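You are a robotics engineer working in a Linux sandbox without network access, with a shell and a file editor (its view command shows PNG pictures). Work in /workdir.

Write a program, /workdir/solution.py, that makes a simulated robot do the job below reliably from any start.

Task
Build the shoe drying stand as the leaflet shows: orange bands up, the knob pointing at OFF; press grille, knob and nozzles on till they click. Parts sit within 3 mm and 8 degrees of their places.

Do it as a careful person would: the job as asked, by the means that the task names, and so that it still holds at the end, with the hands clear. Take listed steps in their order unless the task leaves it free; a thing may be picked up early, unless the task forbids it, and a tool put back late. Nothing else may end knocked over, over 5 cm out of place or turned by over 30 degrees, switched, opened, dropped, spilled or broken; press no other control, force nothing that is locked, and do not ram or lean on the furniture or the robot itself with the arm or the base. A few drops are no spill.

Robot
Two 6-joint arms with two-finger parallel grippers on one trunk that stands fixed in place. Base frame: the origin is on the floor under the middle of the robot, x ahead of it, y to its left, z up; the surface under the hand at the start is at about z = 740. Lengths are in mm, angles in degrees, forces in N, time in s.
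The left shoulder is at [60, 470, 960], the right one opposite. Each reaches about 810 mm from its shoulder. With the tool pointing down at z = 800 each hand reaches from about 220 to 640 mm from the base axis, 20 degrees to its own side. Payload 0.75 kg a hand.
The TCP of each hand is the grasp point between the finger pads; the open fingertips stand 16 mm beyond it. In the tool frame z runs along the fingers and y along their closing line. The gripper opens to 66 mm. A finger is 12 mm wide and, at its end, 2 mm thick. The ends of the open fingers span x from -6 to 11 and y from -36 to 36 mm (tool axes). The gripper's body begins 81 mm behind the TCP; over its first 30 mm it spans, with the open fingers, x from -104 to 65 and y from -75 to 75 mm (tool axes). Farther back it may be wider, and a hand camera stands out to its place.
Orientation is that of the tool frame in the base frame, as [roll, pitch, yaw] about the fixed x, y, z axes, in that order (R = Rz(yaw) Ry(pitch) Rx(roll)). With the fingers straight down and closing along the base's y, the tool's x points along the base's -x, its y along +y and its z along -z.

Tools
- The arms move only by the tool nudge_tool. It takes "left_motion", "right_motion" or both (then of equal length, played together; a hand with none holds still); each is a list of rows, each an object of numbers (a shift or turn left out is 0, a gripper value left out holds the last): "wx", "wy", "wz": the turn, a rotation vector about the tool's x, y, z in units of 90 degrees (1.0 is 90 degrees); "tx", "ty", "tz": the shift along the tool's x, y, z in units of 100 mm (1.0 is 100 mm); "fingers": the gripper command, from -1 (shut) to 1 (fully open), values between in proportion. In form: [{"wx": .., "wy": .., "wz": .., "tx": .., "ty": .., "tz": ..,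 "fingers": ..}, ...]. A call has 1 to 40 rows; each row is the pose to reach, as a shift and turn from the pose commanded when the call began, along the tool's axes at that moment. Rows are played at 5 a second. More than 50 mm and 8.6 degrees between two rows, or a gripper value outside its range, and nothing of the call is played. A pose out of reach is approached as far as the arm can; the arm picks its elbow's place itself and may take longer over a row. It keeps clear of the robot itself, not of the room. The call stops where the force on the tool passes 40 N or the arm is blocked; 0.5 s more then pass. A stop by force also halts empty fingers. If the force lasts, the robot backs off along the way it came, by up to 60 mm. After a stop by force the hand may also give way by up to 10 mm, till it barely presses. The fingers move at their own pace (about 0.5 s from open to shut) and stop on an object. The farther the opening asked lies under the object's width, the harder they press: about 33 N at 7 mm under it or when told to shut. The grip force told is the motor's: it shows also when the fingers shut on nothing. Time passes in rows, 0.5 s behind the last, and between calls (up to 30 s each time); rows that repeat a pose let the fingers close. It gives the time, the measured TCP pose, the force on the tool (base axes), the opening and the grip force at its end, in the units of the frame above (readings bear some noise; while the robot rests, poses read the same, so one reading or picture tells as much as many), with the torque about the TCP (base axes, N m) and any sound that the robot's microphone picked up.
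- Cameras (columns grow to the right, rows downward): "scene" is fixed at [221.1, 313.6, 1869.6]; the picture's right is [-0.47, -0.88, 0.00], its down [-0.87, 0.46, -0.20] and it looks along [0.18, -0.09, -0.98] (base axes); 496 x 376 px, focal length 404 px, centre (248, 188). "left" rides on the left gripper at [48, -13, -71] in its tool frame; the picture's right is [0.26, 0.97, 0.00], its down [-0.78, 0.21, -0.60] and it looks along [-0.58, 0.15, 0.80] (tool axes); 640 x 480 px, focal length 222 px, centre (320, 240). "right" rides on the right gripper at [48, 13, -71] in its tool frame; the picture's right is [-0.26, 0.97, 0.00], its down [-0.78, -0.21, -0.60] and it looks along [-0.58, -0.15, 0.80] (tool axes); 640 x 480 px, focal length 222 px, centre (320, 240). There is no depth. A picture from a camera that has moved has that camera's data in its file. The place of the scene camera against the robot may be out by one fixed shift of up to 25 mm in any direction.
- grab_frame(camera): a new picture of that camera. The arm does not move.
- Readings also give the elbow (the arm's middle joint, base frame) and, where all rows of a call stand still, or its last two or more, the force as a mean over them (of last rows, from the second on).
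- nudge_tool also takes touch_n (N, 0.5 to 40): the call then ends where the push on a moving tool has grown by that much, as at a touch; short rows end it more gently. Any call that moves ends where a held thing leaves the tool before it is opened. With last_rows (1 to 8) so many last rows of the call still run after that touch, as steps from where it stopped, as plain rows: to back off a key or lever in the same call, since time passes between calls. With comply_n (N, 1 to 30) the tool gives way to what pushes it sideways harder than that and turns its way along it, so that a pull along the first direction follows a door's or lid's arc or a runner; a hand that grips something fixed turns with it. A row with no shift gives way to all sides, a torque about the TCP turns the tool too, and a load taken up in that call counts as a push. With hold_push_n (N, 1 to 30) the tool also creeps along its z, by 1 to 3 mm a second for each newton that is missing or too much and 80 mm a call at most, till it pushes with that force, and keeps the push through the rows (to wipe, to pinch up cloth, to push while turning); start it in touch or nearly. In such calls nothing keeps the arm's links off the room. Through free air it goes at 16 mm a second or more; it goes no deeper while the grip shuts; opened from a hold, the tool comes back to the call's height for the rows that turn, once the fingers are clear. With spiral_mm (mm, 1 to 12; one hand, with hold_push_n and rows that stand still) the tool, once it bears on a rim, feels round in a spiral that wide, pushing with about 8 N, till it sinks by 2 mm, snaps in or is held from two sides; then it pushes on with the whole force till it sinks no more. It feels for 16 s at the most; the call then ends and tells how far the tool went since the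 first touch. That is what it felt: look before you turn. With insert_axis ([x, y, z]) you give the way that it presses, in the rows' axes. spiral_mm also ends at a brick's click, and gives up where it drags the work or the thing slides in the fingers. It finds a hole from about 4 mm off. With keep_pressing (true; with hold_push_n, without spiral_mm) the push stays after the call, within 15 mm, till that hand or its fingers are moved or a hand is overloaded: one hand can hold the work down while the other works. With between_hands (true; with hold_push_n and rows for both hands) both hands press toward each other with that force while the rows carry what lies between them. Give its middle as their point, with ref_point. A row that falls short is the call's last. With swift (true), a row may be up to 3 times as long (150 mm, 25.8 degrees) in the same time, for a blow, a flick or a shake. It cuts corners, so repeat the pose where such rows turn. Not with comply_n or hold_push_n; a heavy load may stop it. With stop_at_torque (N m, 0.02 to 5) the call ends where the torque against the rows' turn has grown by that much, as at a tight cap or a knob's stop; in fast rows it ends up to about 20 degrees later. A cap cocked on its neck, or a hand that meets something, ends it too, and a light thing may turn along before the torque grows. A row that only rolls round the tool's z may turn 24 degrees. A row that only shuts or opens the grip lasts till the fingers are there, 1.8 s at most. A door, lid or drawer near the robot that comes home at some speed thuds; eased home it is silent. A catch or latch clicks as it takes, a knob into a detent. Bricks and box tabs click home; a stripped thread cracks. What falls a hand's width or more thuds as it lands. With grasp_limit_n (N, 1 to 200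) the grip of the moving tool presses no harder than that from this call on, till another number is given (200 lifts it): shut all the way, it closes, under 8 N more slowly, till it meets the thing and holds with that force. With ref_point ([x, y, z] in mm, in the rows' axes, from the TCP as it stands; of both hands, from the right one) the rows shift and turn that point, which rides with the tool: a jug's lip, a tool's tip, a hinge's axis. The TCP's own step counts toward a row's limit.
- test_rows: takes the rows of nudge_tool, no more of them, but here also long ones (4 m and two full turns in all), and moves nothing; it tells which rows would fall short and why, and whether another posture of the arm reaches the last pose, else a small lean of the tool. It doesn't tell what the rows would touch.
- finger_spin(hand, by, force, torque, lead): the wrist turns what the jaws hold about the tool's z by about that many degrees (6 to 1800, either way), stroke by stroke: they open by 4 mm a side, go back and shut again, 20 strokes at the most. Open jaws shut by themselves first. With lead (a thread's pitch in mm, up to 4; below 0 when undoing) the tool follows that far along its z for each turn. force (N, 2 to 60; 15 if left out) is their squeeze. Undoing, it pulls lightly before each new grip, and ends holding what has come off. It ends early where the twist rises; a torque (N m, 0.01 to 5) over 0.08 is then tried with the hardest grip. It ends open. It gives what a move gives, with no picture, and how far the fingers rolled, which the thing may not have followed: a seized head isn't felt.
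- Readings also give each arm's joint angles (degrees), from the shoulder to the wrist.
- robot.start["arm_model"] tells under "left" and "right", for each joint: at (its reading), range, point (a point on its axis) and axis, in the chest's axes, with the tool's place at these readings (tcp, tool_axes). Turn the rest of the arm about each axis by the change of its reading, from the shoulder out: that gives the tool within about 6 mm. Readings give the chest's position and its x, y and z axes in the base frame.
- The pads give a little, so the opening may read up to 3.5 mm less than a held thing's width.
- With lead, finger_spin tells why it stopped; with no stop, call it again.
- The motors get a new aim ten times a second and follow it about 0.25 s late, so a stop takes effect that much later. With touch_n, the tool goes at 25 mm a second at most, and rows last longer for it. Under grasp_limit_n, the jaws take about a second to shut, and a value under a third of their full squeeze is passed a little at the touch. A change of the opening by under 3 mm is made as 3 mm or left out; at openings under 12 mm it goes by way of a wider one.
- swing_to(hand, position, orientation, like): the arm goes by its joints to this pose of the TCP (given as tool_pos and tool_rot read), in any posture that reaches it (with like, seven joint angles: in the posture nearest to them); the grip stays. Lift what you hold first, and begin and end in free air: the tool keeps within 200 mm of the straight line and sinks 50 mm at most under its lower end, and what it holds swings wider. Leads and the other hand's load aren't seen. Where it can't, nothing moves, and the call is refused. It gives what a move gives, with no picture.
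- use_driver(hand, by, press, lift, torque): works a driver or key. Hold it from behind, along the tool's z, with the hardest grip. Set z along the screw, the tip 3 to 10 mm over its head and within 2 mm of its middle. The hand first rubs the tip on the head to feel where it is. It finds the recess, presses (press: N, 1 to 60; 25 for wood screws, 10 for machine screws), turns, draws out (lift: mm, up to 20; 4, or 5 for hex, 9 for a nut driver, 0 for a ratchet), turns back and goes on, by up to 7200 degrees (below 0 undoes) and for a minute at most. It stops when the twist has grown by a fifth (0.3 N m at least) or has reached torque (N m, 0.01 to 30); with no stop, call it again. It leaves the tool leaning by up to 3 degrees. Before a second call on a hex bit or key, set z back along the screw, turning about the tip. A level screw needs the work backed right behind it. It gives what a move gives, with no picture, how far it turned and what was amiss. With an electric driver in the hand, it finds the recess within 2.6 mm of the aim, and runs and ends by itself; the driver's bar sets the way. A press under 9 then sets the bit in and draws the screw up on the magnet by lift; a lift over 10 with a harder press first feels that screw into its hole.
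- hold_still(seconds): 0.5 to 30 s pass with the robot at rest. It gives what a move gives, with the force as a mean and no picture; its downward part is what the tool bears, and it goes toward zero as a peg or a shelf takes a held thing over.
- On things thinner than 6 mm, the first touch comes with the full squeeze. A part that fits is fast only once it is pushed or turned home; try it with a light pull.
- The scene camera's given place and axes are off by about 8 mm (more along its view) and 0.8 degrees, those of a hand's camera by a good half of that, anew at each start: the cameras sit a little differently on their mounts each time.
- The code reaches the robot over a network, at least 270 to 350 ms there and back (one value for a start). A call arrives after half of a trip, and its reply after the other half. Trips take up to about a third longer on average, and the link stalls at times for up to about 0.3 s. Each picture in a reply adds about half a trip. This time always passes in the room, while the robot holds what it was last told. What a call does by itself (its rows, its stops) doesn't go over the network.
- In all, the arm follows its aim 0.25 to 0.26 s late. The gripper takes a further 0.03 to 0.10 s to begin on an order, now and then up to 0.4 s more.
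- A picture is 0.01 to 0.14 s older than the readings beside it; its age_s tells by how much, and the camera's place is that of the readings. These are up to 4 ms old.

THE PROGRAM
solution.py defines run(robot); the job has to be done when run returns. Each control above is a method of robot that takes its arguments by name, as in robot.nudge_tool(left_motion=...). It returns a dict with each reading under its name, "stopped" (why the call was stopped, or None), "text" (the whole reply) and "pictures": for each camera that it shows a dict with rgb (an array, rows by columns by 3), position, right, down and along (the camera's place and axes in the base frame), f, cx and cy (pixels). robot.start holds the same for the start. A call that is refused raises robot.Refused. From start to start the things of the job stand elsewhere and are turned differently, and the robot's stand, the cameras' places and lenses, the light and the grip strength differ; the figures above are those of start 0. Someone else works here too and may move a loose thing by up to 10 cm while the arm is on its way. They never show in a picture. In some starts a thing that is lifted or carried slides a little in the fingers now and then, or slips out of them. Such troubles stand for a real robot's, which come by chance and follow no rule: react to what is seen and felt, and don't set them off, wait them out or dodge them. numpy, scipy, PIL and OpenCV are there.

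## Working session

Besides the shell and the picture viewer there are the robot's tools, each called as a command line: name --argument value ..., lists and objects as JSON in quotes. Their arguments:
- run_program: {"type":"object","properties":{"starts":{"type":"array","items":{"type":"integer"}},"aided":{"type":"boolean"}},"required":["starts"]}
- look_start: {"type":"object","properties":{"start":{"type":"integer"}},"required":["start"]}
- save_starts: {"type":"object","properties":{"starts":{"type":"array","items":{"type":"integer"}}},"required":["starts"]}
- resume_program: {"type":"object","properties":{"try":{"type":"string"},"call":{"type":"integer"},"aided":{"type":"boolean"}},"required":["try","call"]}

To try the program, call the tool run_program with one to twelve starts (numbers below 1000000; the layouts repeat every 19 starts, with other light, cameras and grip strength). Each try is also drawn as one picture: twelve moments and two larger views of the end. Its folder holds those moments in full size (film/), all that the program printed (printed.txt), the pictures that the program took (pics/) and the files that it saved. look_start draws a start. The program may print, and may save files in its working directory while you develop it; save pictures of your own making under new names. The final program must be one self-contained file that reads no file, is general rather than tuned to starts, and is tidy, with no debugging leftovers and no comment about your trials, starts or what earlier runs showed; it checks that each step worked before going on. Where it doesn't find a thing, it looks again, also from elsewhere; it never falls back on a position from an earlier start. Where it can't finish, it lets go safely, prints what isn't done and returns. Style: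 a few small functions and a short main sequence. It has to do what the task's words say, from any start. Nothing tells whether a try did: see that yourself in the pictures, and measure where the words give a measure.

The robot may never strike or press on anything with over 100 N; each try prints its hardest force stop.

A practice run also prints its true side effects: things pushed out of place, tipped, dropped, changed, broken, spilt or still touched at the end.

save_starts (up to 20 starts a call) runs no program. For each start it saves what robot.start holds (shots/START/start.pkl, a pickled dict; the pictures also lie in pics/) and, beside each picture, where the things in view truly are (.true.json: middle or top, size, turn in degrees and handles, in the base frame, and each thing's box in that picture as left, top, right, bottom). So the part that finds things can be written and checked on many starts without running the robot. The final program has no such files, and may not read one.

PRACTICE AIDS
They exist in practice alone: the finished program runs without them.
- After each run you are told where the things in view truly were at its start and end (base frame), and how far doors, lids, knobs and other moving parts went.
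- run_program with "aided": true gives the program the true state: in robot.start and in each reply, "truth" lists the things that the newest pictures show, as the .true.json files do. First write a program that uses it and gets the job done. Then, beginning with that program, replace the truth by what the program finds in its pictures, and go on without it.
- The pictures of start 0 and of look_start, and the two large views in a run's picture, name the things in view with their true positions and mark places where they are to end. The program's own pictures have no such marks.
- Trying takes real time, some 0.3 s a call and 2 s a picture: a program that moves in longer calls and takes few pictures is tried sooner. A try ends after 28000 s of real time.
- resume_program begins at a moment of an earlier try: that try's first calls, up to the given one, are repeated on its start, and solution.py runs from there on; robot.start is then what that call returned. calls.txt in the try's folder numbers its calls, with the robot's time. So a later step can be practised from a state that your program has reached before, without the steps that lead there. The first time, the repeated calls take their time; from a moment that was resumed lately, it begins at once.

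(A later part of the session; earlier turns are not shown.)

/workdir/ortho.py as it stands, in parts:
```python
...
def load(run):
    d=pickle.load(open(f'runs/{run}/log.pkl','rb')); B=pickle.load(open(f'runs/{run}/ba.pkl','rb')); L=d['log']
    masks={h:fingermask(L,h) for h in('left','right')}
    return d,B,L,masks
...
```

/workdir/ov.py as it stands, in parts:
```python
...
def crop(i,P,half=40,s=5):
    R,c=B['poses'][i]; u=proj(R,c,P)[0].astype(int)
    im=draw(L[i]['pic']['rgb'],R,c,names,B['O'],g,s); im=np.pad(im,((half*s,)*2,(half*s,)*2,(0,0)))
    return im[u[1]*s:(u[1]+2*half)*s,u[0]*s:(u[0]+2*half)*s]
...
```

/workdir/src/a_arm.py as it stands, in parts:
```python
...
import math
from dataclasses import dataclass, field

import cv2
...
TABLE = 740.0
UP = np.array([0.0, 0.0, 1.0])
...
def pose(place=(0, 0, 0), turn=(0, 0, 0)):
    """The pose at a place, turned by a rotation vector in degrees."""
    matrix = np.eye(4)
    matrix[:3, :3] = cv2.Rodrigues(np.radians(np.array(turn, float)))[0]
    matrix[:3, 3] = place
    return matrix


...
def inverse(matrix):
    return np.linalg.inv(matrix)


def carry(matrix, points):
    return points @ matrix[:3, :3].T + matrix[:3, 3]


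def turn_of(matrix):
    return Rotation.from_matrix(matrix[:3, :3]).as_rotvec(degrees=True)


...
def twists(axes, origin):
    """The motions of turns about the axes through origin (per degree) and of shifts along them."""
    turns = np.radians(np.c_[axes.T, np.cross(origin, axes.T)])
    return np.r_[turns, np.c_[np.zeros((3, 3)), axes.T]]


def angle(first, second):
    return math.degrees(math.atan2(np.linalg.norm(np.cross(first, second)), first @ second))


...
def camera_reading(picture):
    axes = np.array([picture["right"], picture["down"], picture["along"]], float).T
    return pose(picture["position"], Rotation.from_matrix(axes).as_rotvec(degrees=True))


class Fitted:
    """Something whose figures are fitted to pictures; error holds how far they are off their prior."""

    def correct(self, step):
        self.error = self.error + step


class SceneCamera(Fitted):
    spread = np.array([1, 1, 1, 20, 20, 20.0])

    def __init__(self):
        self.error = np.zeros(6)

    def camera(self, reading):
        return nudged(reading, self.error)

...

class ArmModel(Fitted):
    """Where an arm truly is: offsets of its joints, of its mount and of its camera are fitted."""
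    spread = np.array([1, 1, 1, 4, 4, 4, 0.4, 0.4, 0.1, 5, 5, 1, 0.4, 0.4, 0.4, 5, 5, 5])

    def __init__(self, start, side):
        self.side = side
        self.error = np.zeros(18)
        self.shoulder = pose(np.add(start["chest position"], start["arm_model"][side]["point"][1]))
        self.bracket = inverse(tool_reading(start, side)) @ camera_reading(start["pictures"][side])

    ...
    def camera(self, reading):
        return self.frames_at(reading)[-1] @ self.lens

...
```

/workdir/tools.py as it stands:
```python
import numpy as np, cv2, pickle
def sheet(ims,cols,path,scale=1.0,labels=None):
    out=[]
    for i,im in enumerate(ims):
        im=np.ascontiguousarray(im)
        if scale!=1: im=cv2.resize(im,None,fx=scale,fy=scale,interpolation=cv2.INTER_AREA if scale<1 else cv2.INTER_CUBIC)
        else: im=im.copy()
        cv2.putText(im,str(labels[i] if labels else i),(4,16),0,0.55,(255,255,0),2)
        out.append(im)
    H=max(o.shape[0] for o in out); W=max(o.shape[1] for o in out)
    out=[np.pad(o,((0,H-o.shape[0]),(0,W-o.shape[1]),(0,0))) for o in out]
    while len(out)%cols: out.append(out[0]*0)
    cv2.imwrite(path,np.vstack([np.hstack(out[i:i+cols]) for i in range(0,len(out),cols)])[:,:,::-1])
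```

```bash
cd /workdir; cat ba.py | head -60; cat gripview.py | head -40
```

```text
import numpy as np, cv2, pickle
from scipy.spatial.transform import Rotation as Rot
from scipy.optimize import least_squares
from tools import *
def cam(p):
    return np.array([p['right'],p['down'],p['along']],float).T, np.array(p['position'],float)
def orth(R):
    u,_,v=np.linalg.svd(R); return u@v
def proj(R,c,P,f=222.2,cx=319.5,cy=239.5):
    q=(P-c)@R; return q[...,:2]/q[...,2:]*f+[cx,cy], q[...,2]
def blobs(rgb):
    x=cv2.GaussianBlur(rgb,(0,0),0.8); hsv=cv2.cvtColor(x,cv2.COLOR_RGB2HSV)
    h,s,v=[hsv[...,i].astype(int) for i in range(3)]
    M={'drip cup':(h>95)&(h<120)&(s>130)&(v>25),'cedar insert':(h>6)&(h<16)&(s>130)&(v>45),'air filter':(h>19)&(h<32)&(s>140)&(v>60)}
    out=[]
    for k,m in M.items():
        cs,_=cv2.findContours(m.astype(np.uint8),cv2.RETR_EXTERNAL,cv2.CHAIN_APPROX_NONE)
        for c in cs:
            hl=cv2.convexHull(c); a=cv2.contourArea(hl)
            if a<40: continue
            x0,y0,w,hh=cv2.boundingRect(c)
            if x0<1 or y0<1 or x0+w>638 or y0+hh>478: continue
            m_=cv2.moments(hl); out.append((k,np.array([m_['m10'],m_['m01']])/m_['m00'],a))
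    return out
if __name__=='__main__':
  for run in ('004_start0','004_start15'):
    d=pickle.load(open(f'runs/{run}/log.pkl','rb'))
    T=d['truth']; res=[]
    for i,l in enumerate(d['log']):
        R,c=cam(l['pic']); R=orth(R); B=blobs(l['pic']['rgb'])
        P=np.array([t['centre'] for t in T]); N=[t['name'] for t in T]; S=np.array([t['size'] for t in T])
        pairs=[]
        u,z=proj(R,c,P)
        for k,b,a in B:
            dd=[np.linalg.norm(u[j]-b) if N[j]==k and z[j]>50 and 0.5<a/((S[j,0]*222/z[j])**2*0.8)<2.5 else 1e9 for j in range(len(T))]
            j=np.argmin(dd)
            if dd[j]<40: pairs.append((j,b))
        if len(pairs)<2: res.append(None); continue
        J=[p[0] for p in pairs]; U=np.array([p[1] for p in pairs])
        def f(x):
            return np.r_[(proj(Rot.from_rotvec(x[:3]).as_matrix()@R,c+x[3:],P[J])[0]-U).ravel(),x[:3]/0.08,x[3:]/10]
        s=least_squares(f,np.zeros(6),loss='soft_l1')
        res.append((Rot.from_rotvec(s.x[:3]).as_matrix()@R,c+s.x[3:]))
        if i%3==0: print(i,l['hand'],len(pairs),np.round(np.degrees(s.x[:3]),1),np.round(s.x[3:],1),np.round(np.abs(s.fun[:-6]).mean(),1))
    pickle.dump(res,open(f'runs/{run}/init.pkl','wb'))
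from ba2 import *
from kin import *
src=open('km2.py').read(); exec(src[src.index('def fk2'):src.index('\nfor run in')])
np.set_printoptions(linewidth=220,suppress=True,precision=3)
run='004_start15'
d=pickle.load(open(f'runs/{run}/log.pkl','rb')); B=pickle.load(open(f'runs/{run}/ba.pkl','rb')); L=d['log']
def tool(r,h): return Rot.from_euler('xyz',r[h+'_tool_rot'],degrees=True).as_matrix(),np.array(r[h+'_tool_pos'])
MT={}
for h in('left','right'):
    ms=[]
    for l in L:
        if l['hand']==h:
            R,p=tool(l['r'],h); Rc,c=cam(l['pic']); ms.append(np.c_[R.T@Rc,R.T@(c-p)])
    m=np.median(ms,axis=0); print(h,m); MT[h]=(orth(m[:,:3]),m[:,3])
def truetool(x,R,p,h):
    q=ik(R,p,h); rot=np.zeros((6,3)); tr=np.zeros((6,3)); rot[0,:2]=np.radians(x[12:14]); tr[0]=x[14:17]
    return fk2(q+np.radians(x[:6]),h,rot,tr)
def truecam(x,pic,h):
    Rc,c=cam(pic); R=orth(Rc)@MT[h][0].T; p=c-R@MT[h][1]; R,p=truetool(x,R,p,h)
    return R@rv(np.radians(x[9:12]))@MT[h][0],p+R@(MT[h][1]+x[6:9])
X={}
for h in('left','right'):
    I=[i for i,l in enumerate(L) if l['hand']==h and B['frac'][i]>.7 and B['n'][i]>150 and l['r'][h+'_joint angles'][5]>10]
    def err(x):
        o=[]
        for i in I:
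            R,c=truecam(x,L[i]['pic'],h); o.append(np.r_[np.degrees(Rot.from_matrix(B['poses'][i][0]@R.T).as_rotvec()),B['poses'][i][1]-c])
        return np.array(o)
    s=least_squares(lambda x:np.r_[(err(x)/[.1,.1,.1,.5,.5,.5]).ravel(),x/np.r_[[5]*6,[5]*3,[.4]*3,.5,.5,5,5,2]],np.zeros(17)); X[h]=s.x; print(h,s.x,err(s.x).std(0))
pickle.dump((X,MT),open('cal15.pkl','wb'))
G=pickle.load(open('runs/006_start15/log.pkl','rb'))
out=[]
for g in G[:7]:
    Rc,c=truecam(X['left'],g['pic'],'left'); R,p=truetool(X['right'],*tool(g['r'],'right'),'right')
    v=R.T@(c-p); print(v)
    ax=0 if abs(v[1])>abs(v[0]) else 1
    xs=np.arange(-130,130,.65); ys=np.arange(-230,40,.65); A,Z=np.meshgrid(xs,ys); P=np.zeros((*A.shape,3)); P[...,ax]=A; P[...,2]=Z
    U=proj(Rc,c,P@R.T+p)[0].astype(np.float32); im=cv2.remap(g['pic']['rgb'],U[...,0],U[...,1],cv2.INTER_CUBIC)
    from ortho import grid
    out.append(grid((np.clip(im/255*1.4,0,1)**.6*255).astype(np.uint8),xs,ys,30))
```

```bash
cd /workdir; export OMP_NUM_THREADS=1; python -c "
import pickle,glob
from tools import *
ims=[]
for k in (1,4,5,8,10,12,13,16,18):
    d=pickle.load(open(glob.glob('runs/00[78]_start%d/log.pkl'%k)[0],'rb'))
    ims.append(d['log'][0]['pic']['rgb'])
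sheet(ims,3,'v/a.png',1.0,labels=(1,4,5,8,10,12,13,16,18))
"
```

```text
(no output)
```

View /workdir/v/a.png

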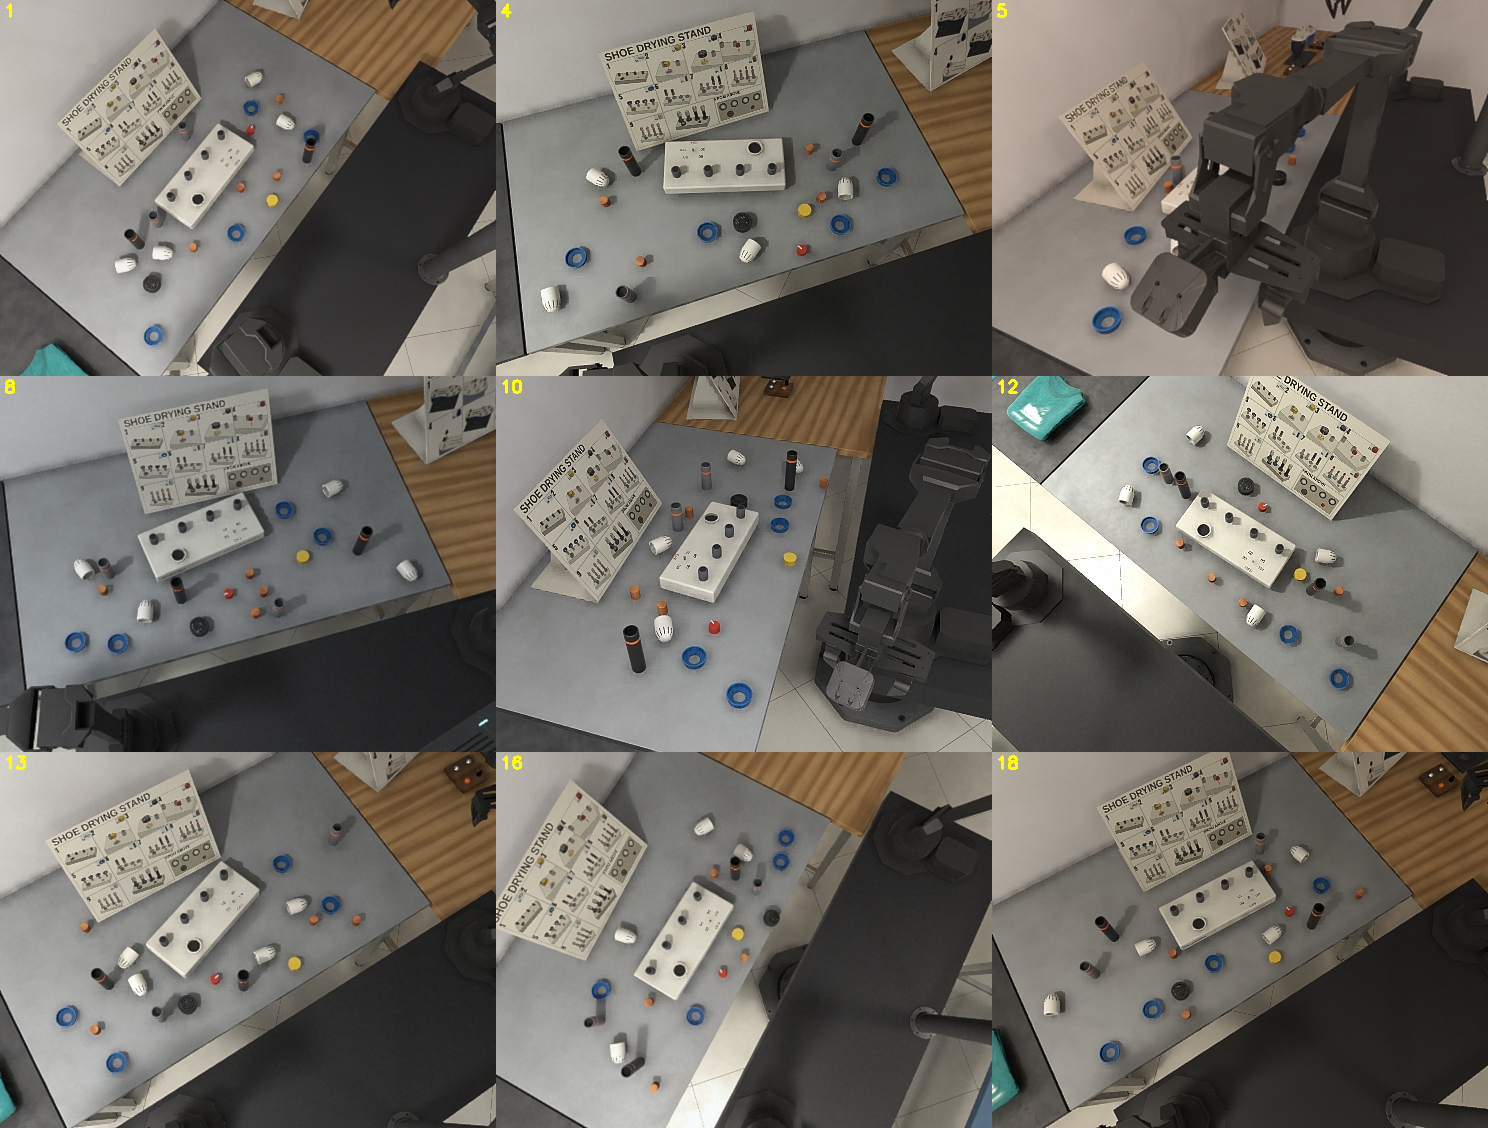

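```bash
cd /workdir; cat > src/b_things.py <<'EOF'

# ---------------------------------------------------------------- things

# The edge of a patch is where this mix of red, green and blue drops.
CONTRAST = {"blue": (-1, 0, 1), "not blue": (1, 0, -1), "orange": (1, 0, -1), "yellow": (0.5, 0.5, -1),
            "red": (1, -1, 0), "not red": (0, 0.5, 0.5), "white": (0.6, 0.5, -0.1), "dark": (-0.3, -0.4, -0.3)}


def lathe(profile, middle=(0, 0), corners=32):
    """Points on the rings of a turned shape; the profile holds (radius, height) pairs."""
    around = np.linspace(0, 2 * np.pi, corners, endpoint=False)
    return np.array([(middle[0] + r * math.cos(a), middle[1] + r * math.sin(a), z)
                     for r, z in profile for a in around])


def block(*sections):
    """Points on the edges of a shape with oblong sections (x from, x to, y from, y to, z)."""
    return np.array([point for x0, x1, y0, y1, z in sections for t in np.linspace(0, 1, 2 + int((x1 - x0) / 40))
                     for point in ((x0 + t * (x1 - x0), y0, z), (x0 + t * (x1 - x0), y1, z))], float)


def faces(points):
    return np.unique(ConvexHull(points).equations.round(3), axis=0)


class Kind:
    """A shape: convex patches of one colour each, and the convex solids that it fills."""

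    def __init__(self, name, patches, solids, colour, mark, footprint):
        self.name, self.patches, self.colour, self.mark, self.footprint = name, patches, colour, mark, footprint
        self.solids = [faces(points) for points in solids]
        self.corners = np.concatenate(solids)
        self.radius = np.hypot(*self.corners[:, :2].T).max()
        self.height = self.corners[:, 2].max()
        self.middle = np.array([0, 0, self.height / 2])
        self.size = np.linalg.norm(self.corners - self.middle, axis=1).max()


def turned(name, colour, profile, details=(), mark=None):
    """A round part. It is searched for by the colour and height of its mark."""
    radius, height = np.max(profile, axis=0)
    return Kind(name, [(lathe(profile), colour), *details], [lathe(profile, corners=16)],
                *(mark or (colour, height / 2)), (2 * radius, 2 * radius))


def tube(name, height):
    band = lathe([(16, height - 25), (16, height - 16)])
    return turned(name, "dark", [(15.3, 0), (15.3, height)], [(band, "orange"), (lathe([(12.8, height)]), "dark")],
                  ("orange", height - 20))


FILTER = turned("filter", "yellow", [(17, 0), (18, 1), (18, 18), (17, 19)])
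GRILLE = turned("grille", "dark", [(26, 0), (26, 20)])
KNOB = turned("knob", "red", [(14, 0), (14, 20)], [(block((2, 13, -1.5, 1.5, 20.2)), "not red")])
CUP = turned("drip cup", "blue", [(25, 0), (28, 15)], [(lathe([(13, 2)]), "not blue")])
SHORT_TUBE, LONG_TUBE = tube("short tube", 85), tube("long tube", 130)
CEDAR = turned("cedar insert", "orange", [(10.5, 0), (12, 1.5), (12, 28.5), (10.5, 30)])
NOZZLE = turned("nozzle", "white", [(20.5, 0), (20.5, 32), (18, 45), (13, 54), (7, 58)])

DECK, SPIGOT_TOP = 45.5, 76.5
SPIGOTS, WELL, SHAFT = [(x, 32) for x in (-132, -44, 44, 132)], (-88, -40), (88, -40)
BOX = block((-162, 162, -67, 67, 0), (-170, 170, -75, 75, 8), (-170, 170, -75, 75, 41), (-165, 165, -70, 70, DECK))
POSTS = [lathe([(12.3, DECK), (12.3, SPIGOT_TOP)], middle, 20) for middle in SPIGOTS]
STAND = Kind("base", [(BOX, "white"), (lathe([(18.5, 54)], WELL), "dark"), *((post, "dark") for post in POSTS)],
             [BOX, *POSTS, lathe([(22.3, DECK), (22.3, 54)], WELL, 12), lathe([(3, DECK), (3, 59)], SHAFT, 4)],
             "white", 40, (340, 150))


class Thing(Fitted):
    def __init__(self, kind, where):
        self.kind = kind
        self.put(where)

    def put(self, where, spread=(0, 0, 20, 20, 20, 0), anchor=None):
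        """Sets the pose, and how far a fit may turn and shift it about the anchor."""
        self.anchor = pose(carry(where, self.kind.middle)) if anchor is None else anchor
        self.local = inverse(self.anchor) @ where
        self.pose, self.spread, self.error = where, np.maximum(spread, 1e-3), np.zeros(6)

    def correct(self, step):
        super().correct(step)
        self.pose = self.anchor @ pose(self.error[3:], self.error[:3]) @ self.local

    def motions(self):
        return twists(self.anchor[:3, :3], carry(self.anchor, self.error[3:]))

    @property
    def middle(self):
        return carry(self.pose, self.kind.middle)

    def distance(self, points):
        """How far the points lie outside the thing, at the least."""
        local = (points - self.pose[:3, 3]) @ self.pose[:3, :3]
        return np.min([(local @ solid[:, :3].T + solid[:, 3]).max(-1) for solid in self.kind.solids], axis=0)

    def hides(self, points, eye):
        """Whether the thing lies between each point and the eye."""
        rays, hidden = eye - points, np.zeros(len(points), bool)
        near = np.linalg.norm(np.cross(rays, self.middle - eye), axis=1) < self.kind.size * np.linalg.norm(rays, axis=1)
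        if near.any():
            starts, rays = (points[near] - self.pose[:3, 3]) @ self.pose[:3, :3], rays[near] @ self.pose[:3, :3]
            for solid in self.kind.solids:
                rates = rays @ solid[:, :3].T + 1e-9
                crossings = -(starts @ solid[:, :3].T + solid[:, 3] + 0.6) / rates
                enters = np.where(rates < 0, crossings, 0).max(1, initial=0)
                hidden[near] |= enters < np.where(rates > 0, crossings, 1).min(1, initial=1)
        return hidden
EOF
cat > src/c_views.py <<'EOF'

# ---------------------------------------------------------------- pictures

FINGER = ((-5, 10, 0, 2, 16), (-11, 16, 0, 8, 0), (-17, 23, 0, 15, -20), (-25, 31, 0, 23, -50), (-22, 22, 0, 30, -72))


def fingers(gap):
    """The corners of the two fingers in the tool frame."""
    finger = block(*FINGER) + (0, gap / 2, 0)
    return finger, finger * (1, -1, 1)


class View:
    """A picture, with the true pose of its camera as the rig's model gives it."""

    def __init__(self, picture, rig, gap=None):
        self.rig, self.gap, self.reading = rig, gap, camera_reading(picture)
        self.rgb = cv2.GaussianBlur(np.array(picture["rgb"], np.float32), (0, 0), 0.6)
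        self.focal, self.centre = picture["f"], np.array([picture["cx"], picture["cy"]]) - 0.5
        self.refresh()

    def refresh(self):
        self.camera = self.rig.camera(self.reading)
        self.eye = self.camera[:3, 3]
        self.clear = np.ones(self.rgb.shape[:2], np.uint8)
        if self.gap is not None:
            for finger in fingers(self.gap):
                pixels, depth = self.project(carry(self.camera @ inverse(self.rig.lens), finger))
                cv2.fillConvexPoly(self.clear, cv2.convexHull(pixels[depth > 3].astype(np.int32)), 0)
            self.clear = cv2.erode(self.clear, np.ones((9, 9)))

    def project(self, points):
        """The pixels and depths of points."""
        local = (points - self.eye) @ self.camera[:3, :3]
        return local[..., :2] / np.maximum(local[..., 2:], 1) * self.focal + self.centre, local[..., 2]

    def ground(self, pixel, height):
        """The point at this height over the table that a pixel shows."""
        ray = self.camera[:3, :3] @ np.append((pixel - self.centre) / self.focal, 1)
        return self.eye + ray * (TABLE + height - self.eye[2]) / min(ray[2], -1e-6)

    def shows(self, points):
        pixels, depth = self.project(points)
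        return (sample(self.clear, pixels, cv2.INTER_NEAREST) > 0) & (depth > 20)

    @cached_property
    def colours(self):
        """For each colour, the mask of its pixels; white and dark are judged against the table's grey."""
        pixels = self.project(grid((300, 700), (-200, 600), 20, 0))[0]
        hue, saturation, value = cv2.split(cv2.cvtColor(self.rgb, cv2.COLOR_RGB2HSV))
        plain = sample(self.clear * (saturation < 0.3), pixels, cv2.INTER_NEAREST) > 0
        grey = np.percentile(sample(value, pixels)[plain], 45) if plain.sum() > 20 else 130
        vivid = (saturation > 0.48) & (value > 30)
        masks = {"blue": vivid & (abs(hue - 215) < 22), "orange": vivid & (abs(hue - 22) < 10),
                 "yellow": vivid & (abs(hue - 50) < 12), "red": vivid & (abs(hue - 183) > 171),
                 "white": (saturation < 0.3) & (value > 1.17 * grey), "dark": ~vivid & (value < 0.55 * grey),
                 "grey": (saturation < 0.3) & (abs(value - 0.85 * grey) < 0.3 * grey)}
        return {colour: mask.astype(np.uint8) * self.clear for colour, mask in masks.items()}


def sample(image, pixels, method=cv2.INTER_LINEAR):
    values = cv2.remap(image, np.atleast_3d(pixels[None] if pixels.ndim < 3 else pixels).astype(np.float32), None, method)
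    return values[0] if pixels.ndim < 3 else values


def grid(xs, ys, step, height):
    x, y = np.meshgrid(np.arange(*xs, step), np.arange(*ys, step), indexing="ij")
    return np.dstack([x, y, np.full(x.shape, TABLE + height)])


class Sighting(NamedTuple):
    """Points of a thing, in its own frame, that a view shows at pixels; only the part along the normals counts."""
    view: View
    thing: Thing
    points: np.ndarray
    normals: np.ndarray
    pixels: np.ndarray
    sought: int

    def misses(self):
        return ((self.view.project(carry(self.thing.pose, self.points))[0] - self.pixels) * self.normals).sum(1)


def outline(view, where, patch):
    """Points along the outline of a convex patch, with its outward normals in the picture."""
    pixels, depth = view.project(carry(where, patch))
    patch, pixels = patch[depth > 15], pixels[depth > 15]
    if len(patch) < 4:
        return np.zeros((0, 3)), np.zeros((0, 2))
    first = cv2.convexHull(pixels.astype(np.float32), returnPoints=False)[:, 0]
    second = np.roll(first, -1)
    sides = pixels[second] - pixels[first]
    lengths = np.linalg.norm(sides, axis=1) + 1e-6
    ends = np.cumsum(np.clip(lengths, 1, 100))
    count = np.arange(1.5, ends[-1], 3)
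    side = np.searchsorted(ends, count)
    share = ((ends[side] - count) / np.clip(lengths[side], 1, 100))[:, None]
    return patch[first[side]] * share + patch[second[side]] * (1 - share), (sides[:, ::-1] * (1, -1) / lengths[:, None])[side]


def sight(view, thing, reach, others=()):
    """Looks for the thing's edges within reach pixels of where they should be; None if none is in view."""
    pixel, depth = view.project(thing.middle)
    if depth < -thing.kind.size or (abs(pixel - view.centre) - view.centre).max() * depth > 2 * view.focal * thing.kind.size:
        return None
    outlines = [outline(view, thing.pose, patch) for patch, _ in thing.kind.patches]
    points, normals = map(np.concatenate, zip(*outlines))
    if len(points) < 5:
        return None
    mixes = np.repeat([CONTRAST[colour] for _, colour in thing.kind.patches], [len(o[0]) for o in outlines], axis=0)
    world = carry(thing.pose, points)
    seen = view.shows(world)
    for other in {thing, *others}:
        seen[seen] = ~other.hides(world[seen], view.eye)
    if seen.sum() < 5:
        return None
    pixels, normals, points = view.project(world[seen])[0], normals[seen], points[seen]
    steps = np.arange(-reach - 1.5, reach + 1.6, 0.5)
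    lines = pixels[:, None] + normals[:, None] * steps[:, None]
    levels = np.einsum("ijk,ik->ij", sample(view.rgb, lines), mixes[seen])
    drops = (levels[:, :-4] - levels[:, 4:]) * sample(view.clear, lines, cv2.INTER_NEAREST).min(1, keepdims=True)
    steps = steps[3:-3]
    best = np.argmax(drops[:, 1:-1] * np.exp(-0.5 * (steps / reach) ** 2), axis=1)
    before, drop, after = (drops[np.arange(len(best)), best + i] for i in range(3))
    offsets = steps[best] + 0.25 * (before - after) / np.minimum(before - 2 * drop + after, -1e-6)
    found = (drop > 8) & (drop >= before) & (drop >= after)
    return Sighting(view, thing, points[found], normals[found], (pixels + normals * offsets[:, None])[found], len(found))


def adjust(sightings, free, tolerance):
    """One step that brings the free things and rigs into line with the sightings."""
    ends = np.cumsum([len(item.error) for item in free])
    columns = {item: np.arange(end - len(item.error), end) for item, end in zip(free, ends)}
    prior = np.concatenate([item.spread for item in free]) ** -2.0
    system, pull = np.diag(prior), prior * np.concatenate([item.error for item in free])
    rig_motions = {view: view.rig.motions(view.reading) for view in {s.view for s in sightings} if view.rig in columns}
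    for seen in sightings:
        view, misses, world = seen.view, seen.misses(), carry(seen.thing.pose, seen.points)
        pixels, depth = view.project(world)
        outward = -((pixels - view.centre) * seen.normals).sum(1)
        slopes = np.c_[seen.normals * view.focal, outward] @ view.camera[:3, :3].T / np.maximum(depth, 15)[:, None]
        movers = [(columns[seen.thing], seen.thing.motions())] if seen.thing in columns else []
        movers += [(columns[view.rig], -rig_motions[view])] if view in rig_motions else []
        index, motions = map(np.concatenate, zip(*movers))
        rows = np.c_[np.cross(world, slopes), slopes] @ motions.T
        weights = 1 / (tolerance ** 2 + misses ** 2) / math.sqrt(1 + len(misses) / 4)
        system[np.ix_(index, index)] += rows.T @ (rows * weights[:, None])
        pull[index] += rows.T @ (weights * misses)
    step = -np.linalg.solve(system, pull)
    for item in free:
        item.correct(step[columns[item]])
    for view in rig_motions:
        view.refresh()


def fit(views, things, reaches, others=(), rigs=()):
    """Fits the things, and the rigs if any, to the edges in the views."""
    for reach in reaches:
        sightings = [s for view in views for thing in things if (s := sight(view, thing, reach, others))]
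        for _ in range(2):
            adjust(sightings, [*things, *rigs], reach / 4)


def support(views, thing, others=(), reach=1.5):
    """The share of the thing's edges that the views show where they should be, and how many were sought."""
    sightings = [s for view in views if (s := sight(view, thing, reach, others))]
    sought = sum(s.sought for s in sightings)
    return sum(len(s.points) for s in sightings) / (sought + 10), sought
EOF
cat > src/d_find.py <<'EOF'

# ---------------------------------------------------------------- finding things

AREA = (200, 900), (-480, 920)
CELL = 4


def blobs(view, kind):
    """The middles of the spots that have the colour and the size of this part."""
    for contour in cv2.findContours(view.colours[kind.colour], cv2.RETR_EXTERNAL, cv2.CHAIN_APPROX_SIMPLE)[0]:
        moments = cv2.moments(cv2.convexHull(contour))
        if moments["m00"] > 20:
            pixel = np.array([moments["m10"], moments["m01"]]) / moments["m00"]
            place = view.ground(pixel, kind.mark)
            whole = view.project(lathe([(kind.radius, -kind.mark), (kind.radius, kind.mark)], corners=8) + place)[0]
            share = moments["m00"] / (cv2.contourArea(cv2.convexHull(whole.astype(np.float32))) + 1)
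            if 0.55 < share < 1.9 and angle(view.eye - place, UP) < 62:
                yield pixel


def align(views):
    """Calibrates the rigs roughly, so that the coloured parts fall on the same places from all views."""
    spots = {kind: [(view, pixel) for view in views for pixel in blobs(view, kind)] for kind in (CUP, CEDAR, FILTER, KNOB)}
    for radius in (70, 55, 45, 35, 25, 18, 12):
        sightings = []
        for kind, left in spots.items():
            while len(left) > 1:
                places = np.array([view.ground(pixel, kind.mark) for view, pixel in left])
                apart = np.linalg.norm(places[:, None] - places, axis=2)
                densest = np.exp(-2 * (apart / radius) ** 2).sum(1).argmax()
                mark, group = Thing(kind, pose(places[densest] - kind.middle)), apart[densest] < radius
                nearest = {left[i][0]: left[i][1] for i in np.argsort(-apart[densest]) if group[i]}
                sightings += [Sighting(view, mark, np.tile(kind.middle, (2, 1)), np.eye(2), pixel, 2)
                              for view, pixel in nearest.items() if len(nearest) > 1]
                left = [spot for spot, taken in zip(left, group) if not taken]
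        for _ in range(2):
            adjust(sightings, list({s.thing for s in sightings} | {view.rig for view in views}), radius / 8)
EOF
python - <<'EOF'
s=open('/workdir/src/a_arm.py').read()
s=s.replace("from dataclasses import dataclass, field\n","from functools import cached_property\nfrom typing import NamedTuple\n").replace("from scipy.spatial.transform","from scipy.spatial import ConvexHull\nfrom scipy.spatial.transform")
open('/workdir/src/a_arm.py','w').write(s)
EOF
cat > lib.py <<'EOF'
import os; os.environ['OMP_NUM_THREADS']='1'; os.environ['OPENBLAS_NUM_THREADS']='1'
import glob,pickle,json,time,sys
open('/workdir/build.py','w').write(''.join(open(f).read() for f in sorted(glob.glob('/workdir/src/*.py'))))
from build import *
from tools import sheet
cv2.setNumThreads(1)
np.set_printoptions(linewidth=220,suppress=True,precision=2)
KINDS={'drip cup':CUP,'short air tube':SHORT_TUBE,'long air tube':LONG_TUBE,'cedar insert':CEDAR,'air filter':FILTER,'air nozzle':NOZZLE,'drying stand base':STAND}
def survey_views(k):
    d=pickle.load(open(glob.glob('/workdir/runs/00[78]_start%d/log.pkl'%k)[0],'rb'))
    rigs={'scene':SceneCamera(),'left':ArmModel(d['start'],'left'),'right':ArmModel(d['start'],'right')}
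    return rigs,[View(l['pic'],rigs[l['hand']],None if l['hand']=='scene' else 66) for l in d['log']]
def truth(k):
    out={}
    for f in glob.glob('/workdir/shots/%d/pics/000_*.true.json'%k):
        for t in json.load(open(f))['things']:
            kind=KINDS[t['name']]; c=np.array(t['centre'],float)
            if kind is NOZZLE: P=pose((c[0],c[1],TABLE+20.5),(0,0,t['yaw']))@pose(turn=(0,90,0))@pose(-kind.middle)
            else: P=pose((c[0],c[1],TABLE),(0,0,t['yaw']))
            out[tuple(c)]=Thing(kind,P)
    return list(out.values())
def draw(view,things,s=1.0,edges=False,crop=None):
    im=cv2.resize(np.clip(view.rgb,0,255).astype(np.uint8),None,fx=s,fy=s,interpolation=cv2.INTER_CUBIC)
    pt=lambda U:(((U+.5)*s-.5)*16).astype(np.int32)
    cs=cv2.findContours(view.clear,cv2.RETR_LIST,cv2.CHAIN_APPROX_SIMPLE)[0]
    cv2.polylines(im,[pt(c) for c in cs],True,(255,0,255),1,cv2.LINE_AA,4)
    for t in things:
        if edges:
            S=sight(view,t,2,things)
            if S:
                for u in pt(S.pixels): cv2.circle(im,tuple(map(int,u)),14,(255,0,0),-1,cv2.LINE_AA,4)
        for P,c in t.kind.patches:
            U,z=view.project(carry(t.pose,P))
            if (z>15).sum()>3: cv2.polylines(im,[cv2.convexHull(pt(U[z>15]))],True,(0,255,0),1,cv2.LINE_AA,4)
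    if crop: im=im[int(crop[1]*s):int(crop[3]*s),int(crop[0]*s):int(crop[2]*s)]
    return im
EOF
cat > t_align.py <<'EOF'
from lib import *
out={}
for k in range(19):
    rigs,V=survey_views(k); t0=time.time(); align(V); t1=time.time()
    e0={h:r.error.copy() for h,r in rigs.items()}; C0=[v.camera.copy() for v in V]
    T=truth(k)
    for t in T: t.put(t.pose,(0,0,1,.5,.5,0))
    for v in V: v.refresh()
    fit(V,T,(10,8,6,4,3,2,2),T,list(rigs.values()))
    d=np.array([[np.linalg.norm(turn_of(inverse(c)@v.camera)),np.linalg.norm(c[:3,3]-v.eye)] for c,v in zip(C0,V)])
    print(k,'%.1f %.1f'%(t1-t0,time.time()-t1),'coarse err L',d[1:10].max(0),'R',d[10:].max(0),'sup',np.array([support(V[1:10],t,T)[0] for t in T]).mean().round(2),np.array([support(V[10:],t,T)[0] for t in T]).mean().round(2),rigs['left'].error[:6].round(1),rigs['right'].error[:6].round(1))
    out[k]={h:r.error for h,r in rigs.items()}
pickle.dump(out,open('truecal.pkl','wb'))
EOF
python t_align.py
```

```text
0 0.4 2.0 coarse err L [5.57 8.3 ] R [0.24 2.64] sup 0.54 0.44 [ 1.6  0.1 -0.2 -4.8  1.8  0.7] [-0.3 -0.1 -0.5  0.9  0.1  2.2]
1 0.4 2.1 coarse err L [ 1.08 11.83] R [0.79 9.66] sup 0.57 0.49 [-1.1  0.3 -0.4  3.3  0.1 -0. ] [-0.8  0.1 -0.1  2.8 -2.1 -0.6]
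2 0.4 1.9 coarse err L [0.55 5.61] R [2.23 4.59] sup 0.59 0.5 [-0.7  0.3 -0.1  2.3  0.5 -1.5] [-0.3  0.   0.2  1.1  0.9 -2.4]
3 0.4 2.1 coarse err L [0.33 5.26] R [0.42 4.75] sup 0.48 0.42 [-0.1  0.2 -0.2  0.4  1.4 -1.5] [-0.3  0.8 -0.3  1.3  0.4  1.4]
4 0.4 2.1 coarse err L [0.38 3.62] R [0.67 3.23] sup 0.52 0.51 [ 0.5 -0.1 -0.4 -1.2  1.9 -3.2] [ 0.   0.1  0.4  0.1 -1.7 -3.5]
5 0.4 2.1 coarse err L [4.57 8.5 ] R [2.45 6.91] sup 0.52 0.47 [ 0.3  0.4 -0.3 -0.9 -0.8 -3.5] [ 0.5  0.3  0.1 -1.8  0.1  1.8]
6 0.4 2.1 coarse err L [0.72 6.53] R [0.65 6.48] sup 0.48 0.48 [ 0.8 -0.2 -0.2 -2.7 -0.9  1. ] [-1.1  1.   0.1  4.3  2.2 -1.1]
7 0.4 2.2 coarse err L [0.78 7.51] R [0.37 4.26] sup 0.42 0.54 [-0.1 -0.4 -0.3  0.5  1.6 -0.5] [-0.8 -0.2  0.   2.6 -0.2  0.6]
8 0.4 2.1 coarse err L [0.53 4.77] R [1.92 6.29] sup 0.44 0.52 [ 0.6 -0.   0.3 -1.7  0.7 -1.7] [-0.  -0.9  0.1  0.4  1.1  0.2]
9 0.4 2.0 coarse err L [0.39 5.83] R [0.41 6.43] sup 0.55 0.45 [-0.3 -0.  -0.3  1.  -0.2 -1.5] [ 0.5 -0.1  0.3 -1.5 -2.1  1.1]
10 0.4 2.0 coarse err L [ 5.87 16.01] R [1.99 6.78] sup 0.56 0.53 [-0.5  0.1  0.3  2.4  3.   1.8] [-0.2 -0.4  0.3  1.2 -1.   0.5]
11 0.4 1.9 coarse err L [0.4  5.46] R [1.42 9.52] sup 0.55 0.53 [-0.4 -0.1 -0.2  1.4 -1.2 -1.3] [-0.3 -0.1 -0.4  0.6 -0.2  0.7]
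12 0.4 2.1 coarse err L [2.48 8.44] R [0.37 4.65] sup 0.51 0.53 [-0.2 -0.4 -0.2  0.9 -0.6 -2.2] [ 0.2  0.2 -0.2 -0.7  1.6  2.5]
13 0.3 2.0 coarse err L [0.48 4.77] R [2.24 7.37] sup 0.56 0.51 [ 0.4  0.1 -0.1 -1.3  0.3 -0.8] [-0.7 -0.4  0.1  2.2 -0.2 -0.5]
14 0.4 2.0 coarse err L [0.77 8.72] R [ 4.3  10.35] sup 0.53 0.52 [ 0.2  0.6 -0.1 -0.7 -0.4  1.9] [ 1.4 -0.4  0.1 -4.8  0.2  1.6]
15 0.4 2.0 coarse err L [ 0.78 10.3 ] R [5.56 9.9 ] sup 0.58 0.5 [-0.2 -0.  -0.2  0.9  0.2 -5.6] [-0.7 -0.1 -0.3  2.1 -2.7  2.8]
16 0.4 2.0 coarse err L [0.42 6.82] R [1.79 8.99] sup 0.56 0.55 [ 0.9  0.  -0.4 -3.2 -0.9 -0.9] [-0.4 -0.3  0.5  1.4  1.  -0.2]
17 0.3 2.0 coarse err L [1.8  5.84] R [3.98 7.43] sup 0.58 0.36 [ 0.7 -0.3  0.1 -2.1 -0.2  1.9] [ 0.5 -0.   0.  -1.2 -2.1 -2. ]
18 0.4 2.0 coarse err L [0.68 5.58] R [0.41 3.53] sup 0.53 0.57 [-0.3  0.   0.   1.3 -0.8 -3.6] [ 0.3  0.2  0.  -0.9  0.7  0.2]
```

```bash
cd /workdir; cat > t1.py <<'EOF'
from lib import *
k=int(sys.argv[1])
rigs,V=survey_views(k)
for v in V: print([len(list(blobs(v,kd))) for kd in (CUP,CEDAR,FILTER,KNOB)],end=' ')
align(V); print({h:r.error[:6] for h,r in rigs.items()})
cal=pickle.load(open('truecal.pkl','rb'))[k]
for h in rigs: rigs[h].error=cal[h]
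for v in V: v.refresh()
T=truth(k)
def cm(v):
    im=np.zeros(v.rgb.shape,np.uint8)
    for c,rgb in dict(grey=(90,90,90),blue=(0,0,255),orange=(255,128,0),yellow=(255,255,0),red=(255,0,0),white=(255,255,255),dark=(0,110,0)).items(): im[v.colours[c]>0]=rgb
    return im
I=[2,6,12]
sheet([draw(V[i],T,1,True) for i in I]+[cm(V[i]) for i in I],3,'v/a.png',0.85)
EOF
python t1.py 0
```

```text
[4, 7, 1, 1] [2, 1, 0, 0] [2, 2, 0, 0] [1, 2, 1, 0] [2, 0, 0, 1] [1, 1, 1, 1] [0, 0, 0, 0] [2, 3, 1, 0] [1, 1, 1, 1] [0, 0, 1, 1] [2, 2, 0, 0] [0, 2, 0, 0] [2, 1, 0, 0] [1, 1, 1, 0] [2, 2, 1, 1] [1, 2, 1, 0] [0, 1, 1, 0] [0, 1, 1, 0] [0, 2, 1, 0] {'scene': array([-0.36, -0.23, -0.08,  0.21, -5.64, 20.38]), 'left': array([ 1.79,  0.04, -0.25, -4.8 ,  1.55,  0.69]), 'right': array([-0.16, -0.16,  0.08,  0.86, -0.36,  2.33])}
```

View /workdir/v/a.png

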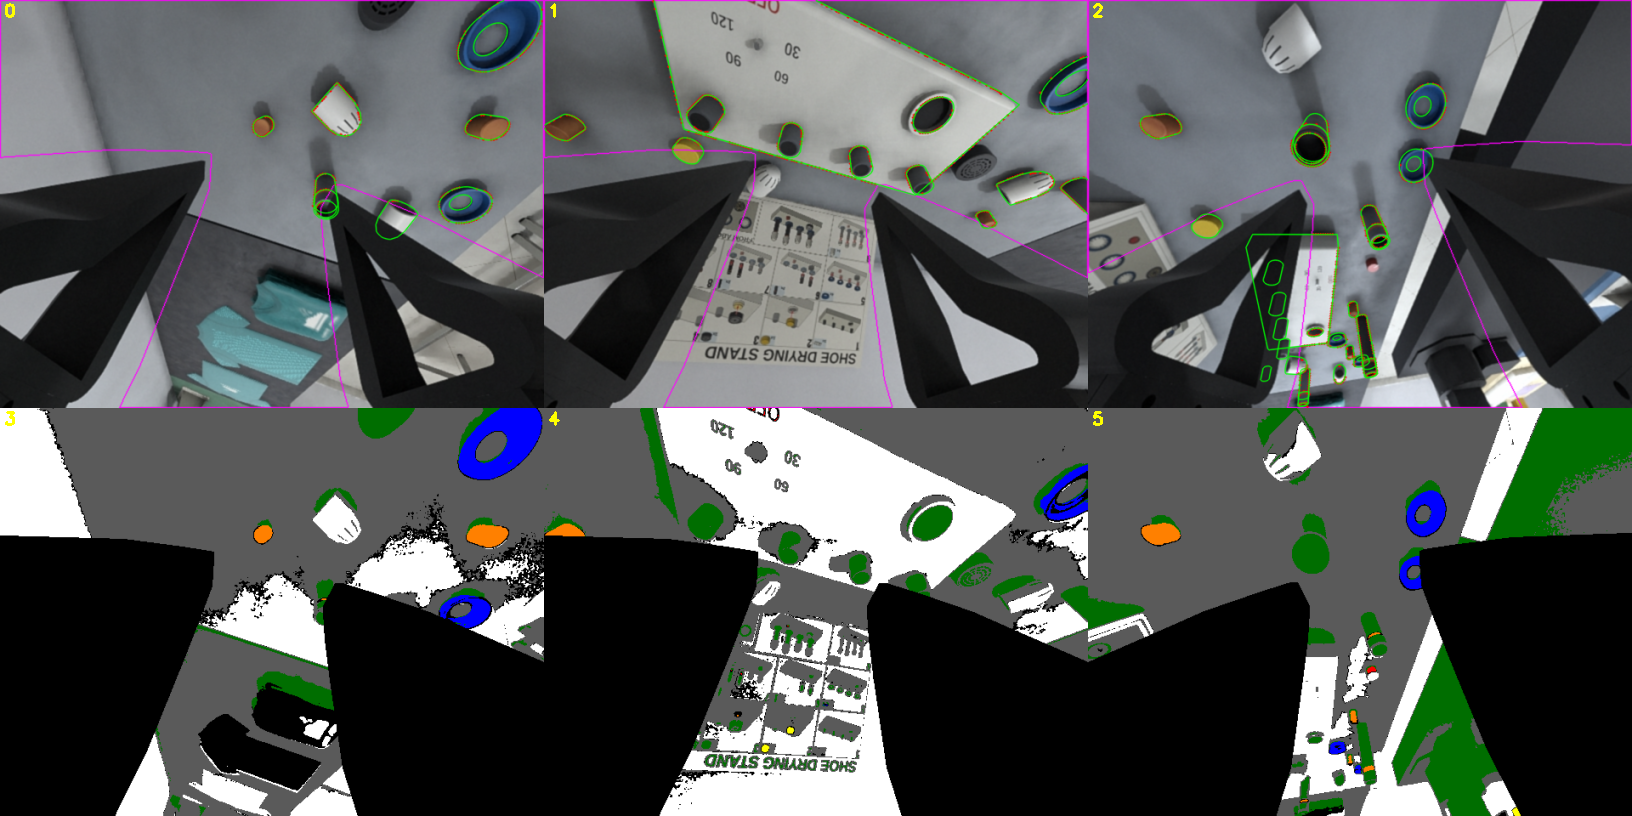

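```bash
cd /workdir; python - <<'EOF'
s=open('src/c_views.py').read()
s=s.replace("""        item.correct(step[columns[item]])
    for view in rig_motions:
        view.refresh()
""","""        item.correct(step[columns[item]])
""")
s=s.replace("""        self.refresh()

    def refresh""","""        self.refresh()
        rig.views.add(self)

    def refresh""")
s=s.replace("1.17 * grey","1.25 * grey")
open('src/c_views.py','w').write(s)
s=open('src/a_arm.py').read()
s=s.replace('''class Fitted:
    """Something whose figures are fitted to pictures; error holds how far they are off their prior."""

    def correct(self, step):
        self.error = self.error + step


class SceneCamera(Fitted):
    spread = np.array([1, 1, 1, 20, 20, 20.0])

    def __init__(self):
        self.error = np.zeros(6)
''','''class Rig:
    """What carries a camera. Its errors, about as large as its spread, are fitted to the pictures."""

    def __init__(self):
        self.error, self.views = np.zeros(len(self.spread)), WeakSet()

    def correct(self, step):
        self.error = self.error + step
        for view in self.views:
            view.refresh()


class SceneCamera(Rig):
    spread = np.array([1, 1, 1, 20, 20, 20.0])
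''').replace("class ArmModel(Fitted)","class ArmModel(Rig)").replace("""        self.side = side
        self.error = np.zeros(18)
""","""        super().__init__()
""").replace("from typing import NamedTuple\n","from typing import NamedTuple\nfrom weakref import WeakSet\n")
open('src/a_arm.py','w').write(s)
s=open('src/b_things.py').read()
s=s.replace("class Thing(Fitted):","class Thing:").replace("        super().correct(step)\n","        self.error = self.error + step\n")
open('src/b_things.py','w').write(s)
EOF
cat >> src/d_find.py <<'EOF'


def votes(views, colour, height):
    """A map of the table: the share of views that show the colour at this height; nan where none sees."""
    points = grid(*AREA, CELL, height)
    shown, seen = np.zeros((2, *points.shape[:2]), np.float32)
    for view in views:
        pixels, depth = view.project(points)
        steep = (view.eye[2] - TABLE - height) / np.linalg.norm(points - view.eye, axis=2)
        weight = sample(view.clear, pixels) * (depth > 20) * np.clip(steep - 0.25, 0, 0.5)
        shown += weight * sample(view.colours[colour], pixels)
        seen += weight
    return shown / np.where(seen > 0.05, seen, np.nan)
EOF
python t_align.py | cut -c1-70
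cat > t2.py <<'EOF'
from lib import *
cal=pickle.load(open('truecal.pkl','rb'))
ims=[]
for k in map(int,sys.argv[1:]):
    rigs,V=survey_views(k)
    for h in rigs: rigs[h].correct(cal[k][h])
    for c,z in (('white',25),('dark',15),('orange',65),('orange',110),('grey',0)):
        m=votes(V[1:],c,z); im=np.dstack([np.nan_to_num(m)*255]*3).astype(np.uint8); im[np.isnan(m)]=(0,0,120); ims.append(im[::-1,::-1])
sheet(ims,5,'v/a.png',1.0)
EOF
python t2.py 0 5 8 10 12 16
```

```text
0 0.4 2.1 coarse err L [0.39 3.13] R [0.24 2.64] sup 0.54 0.44 [ 1.6  
1 0.4 2.1 coarse err L [ 1.08 11.83] R [0.79 9.66] sup 0.57 0.49 [-1.1
2 0.4 2.0 coarse err L [0.55 5.61] R [0.46 4.59] sup 0.59 0.5 [-0.7  0
3 0.5 2.1 coarse err L [0.33 5.26] R [0.42 4.75] sup 0.48 0.42 [-0.1  
4 0.4 2.1 coarse err L [0.38 3.62] R [0.67 3.23] sup 0.52 0.51 [ 0.5 -
5 0.4 2.1 coarse err L [0.58 6.38] R [0.93 6.91] sup 0.52 0.47 [ 0.3  
6 0.4 2.0 coarse err L [0.72 6.53] R [0.65 6.48] sup 0.48 0.48 [ 0.8 -
7 0.4 2.1 coarse err L [0.78 7.51] R [0.37 4.26] sup 0.42 0.54 [-0.1 -
8 0.4 2.0 coarse err L [0.53 4.77] R [0.66 6.29] sup 0.44 0.52 [ 0.6 -
9 0.4 2.0 coarse err L [0.39 5.83] R [0.41 6.43] sup 0.55 0.45 [-0.3 -
10 0.4 2.1 coarse err L [ 0.89 16.01] R [0.6  6.78] sup 0.56 0.53 [-0.
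11 0.3 1.9 coarse err L [0.4  5.46] R [0.32 4.68] sup 0.55 0.53 [-0.4 
12 0.4 2.1 coarse err L [0.61 3.75] R [0.37 4.65] sup 0.51 0.53 [-0.2 
13 0.3 2.0 coarse err L [0.48 4.77] R [0.51 6.2 ] sup 0.56 0.51 [ 0.4 
14 0.4 2.0 coarse err L [0.77 8.72] R [1.03 7.01] sup 0.53 0.52 [ 0.2 
15 0.4 2.0 coarse err L [ 0.78 10.3 ] R [0.78 9.9 ] sup 0.58 0.5 [-0.2
16 0.4 2.0 coarse err L [0.42 6.82] R [0.78 6.19] sup 0.56 0.55 [ 0.9 
17 0.4 2.1 coarse err L [0.38 5.84] R [0.56 5.99] sup 0.58 0.36 [ 0.7 
18 0.4 2.0 coarse err L [0.68 5.58] R [0.41 3.53] sup 0.53 0.57 [-0.3 
```

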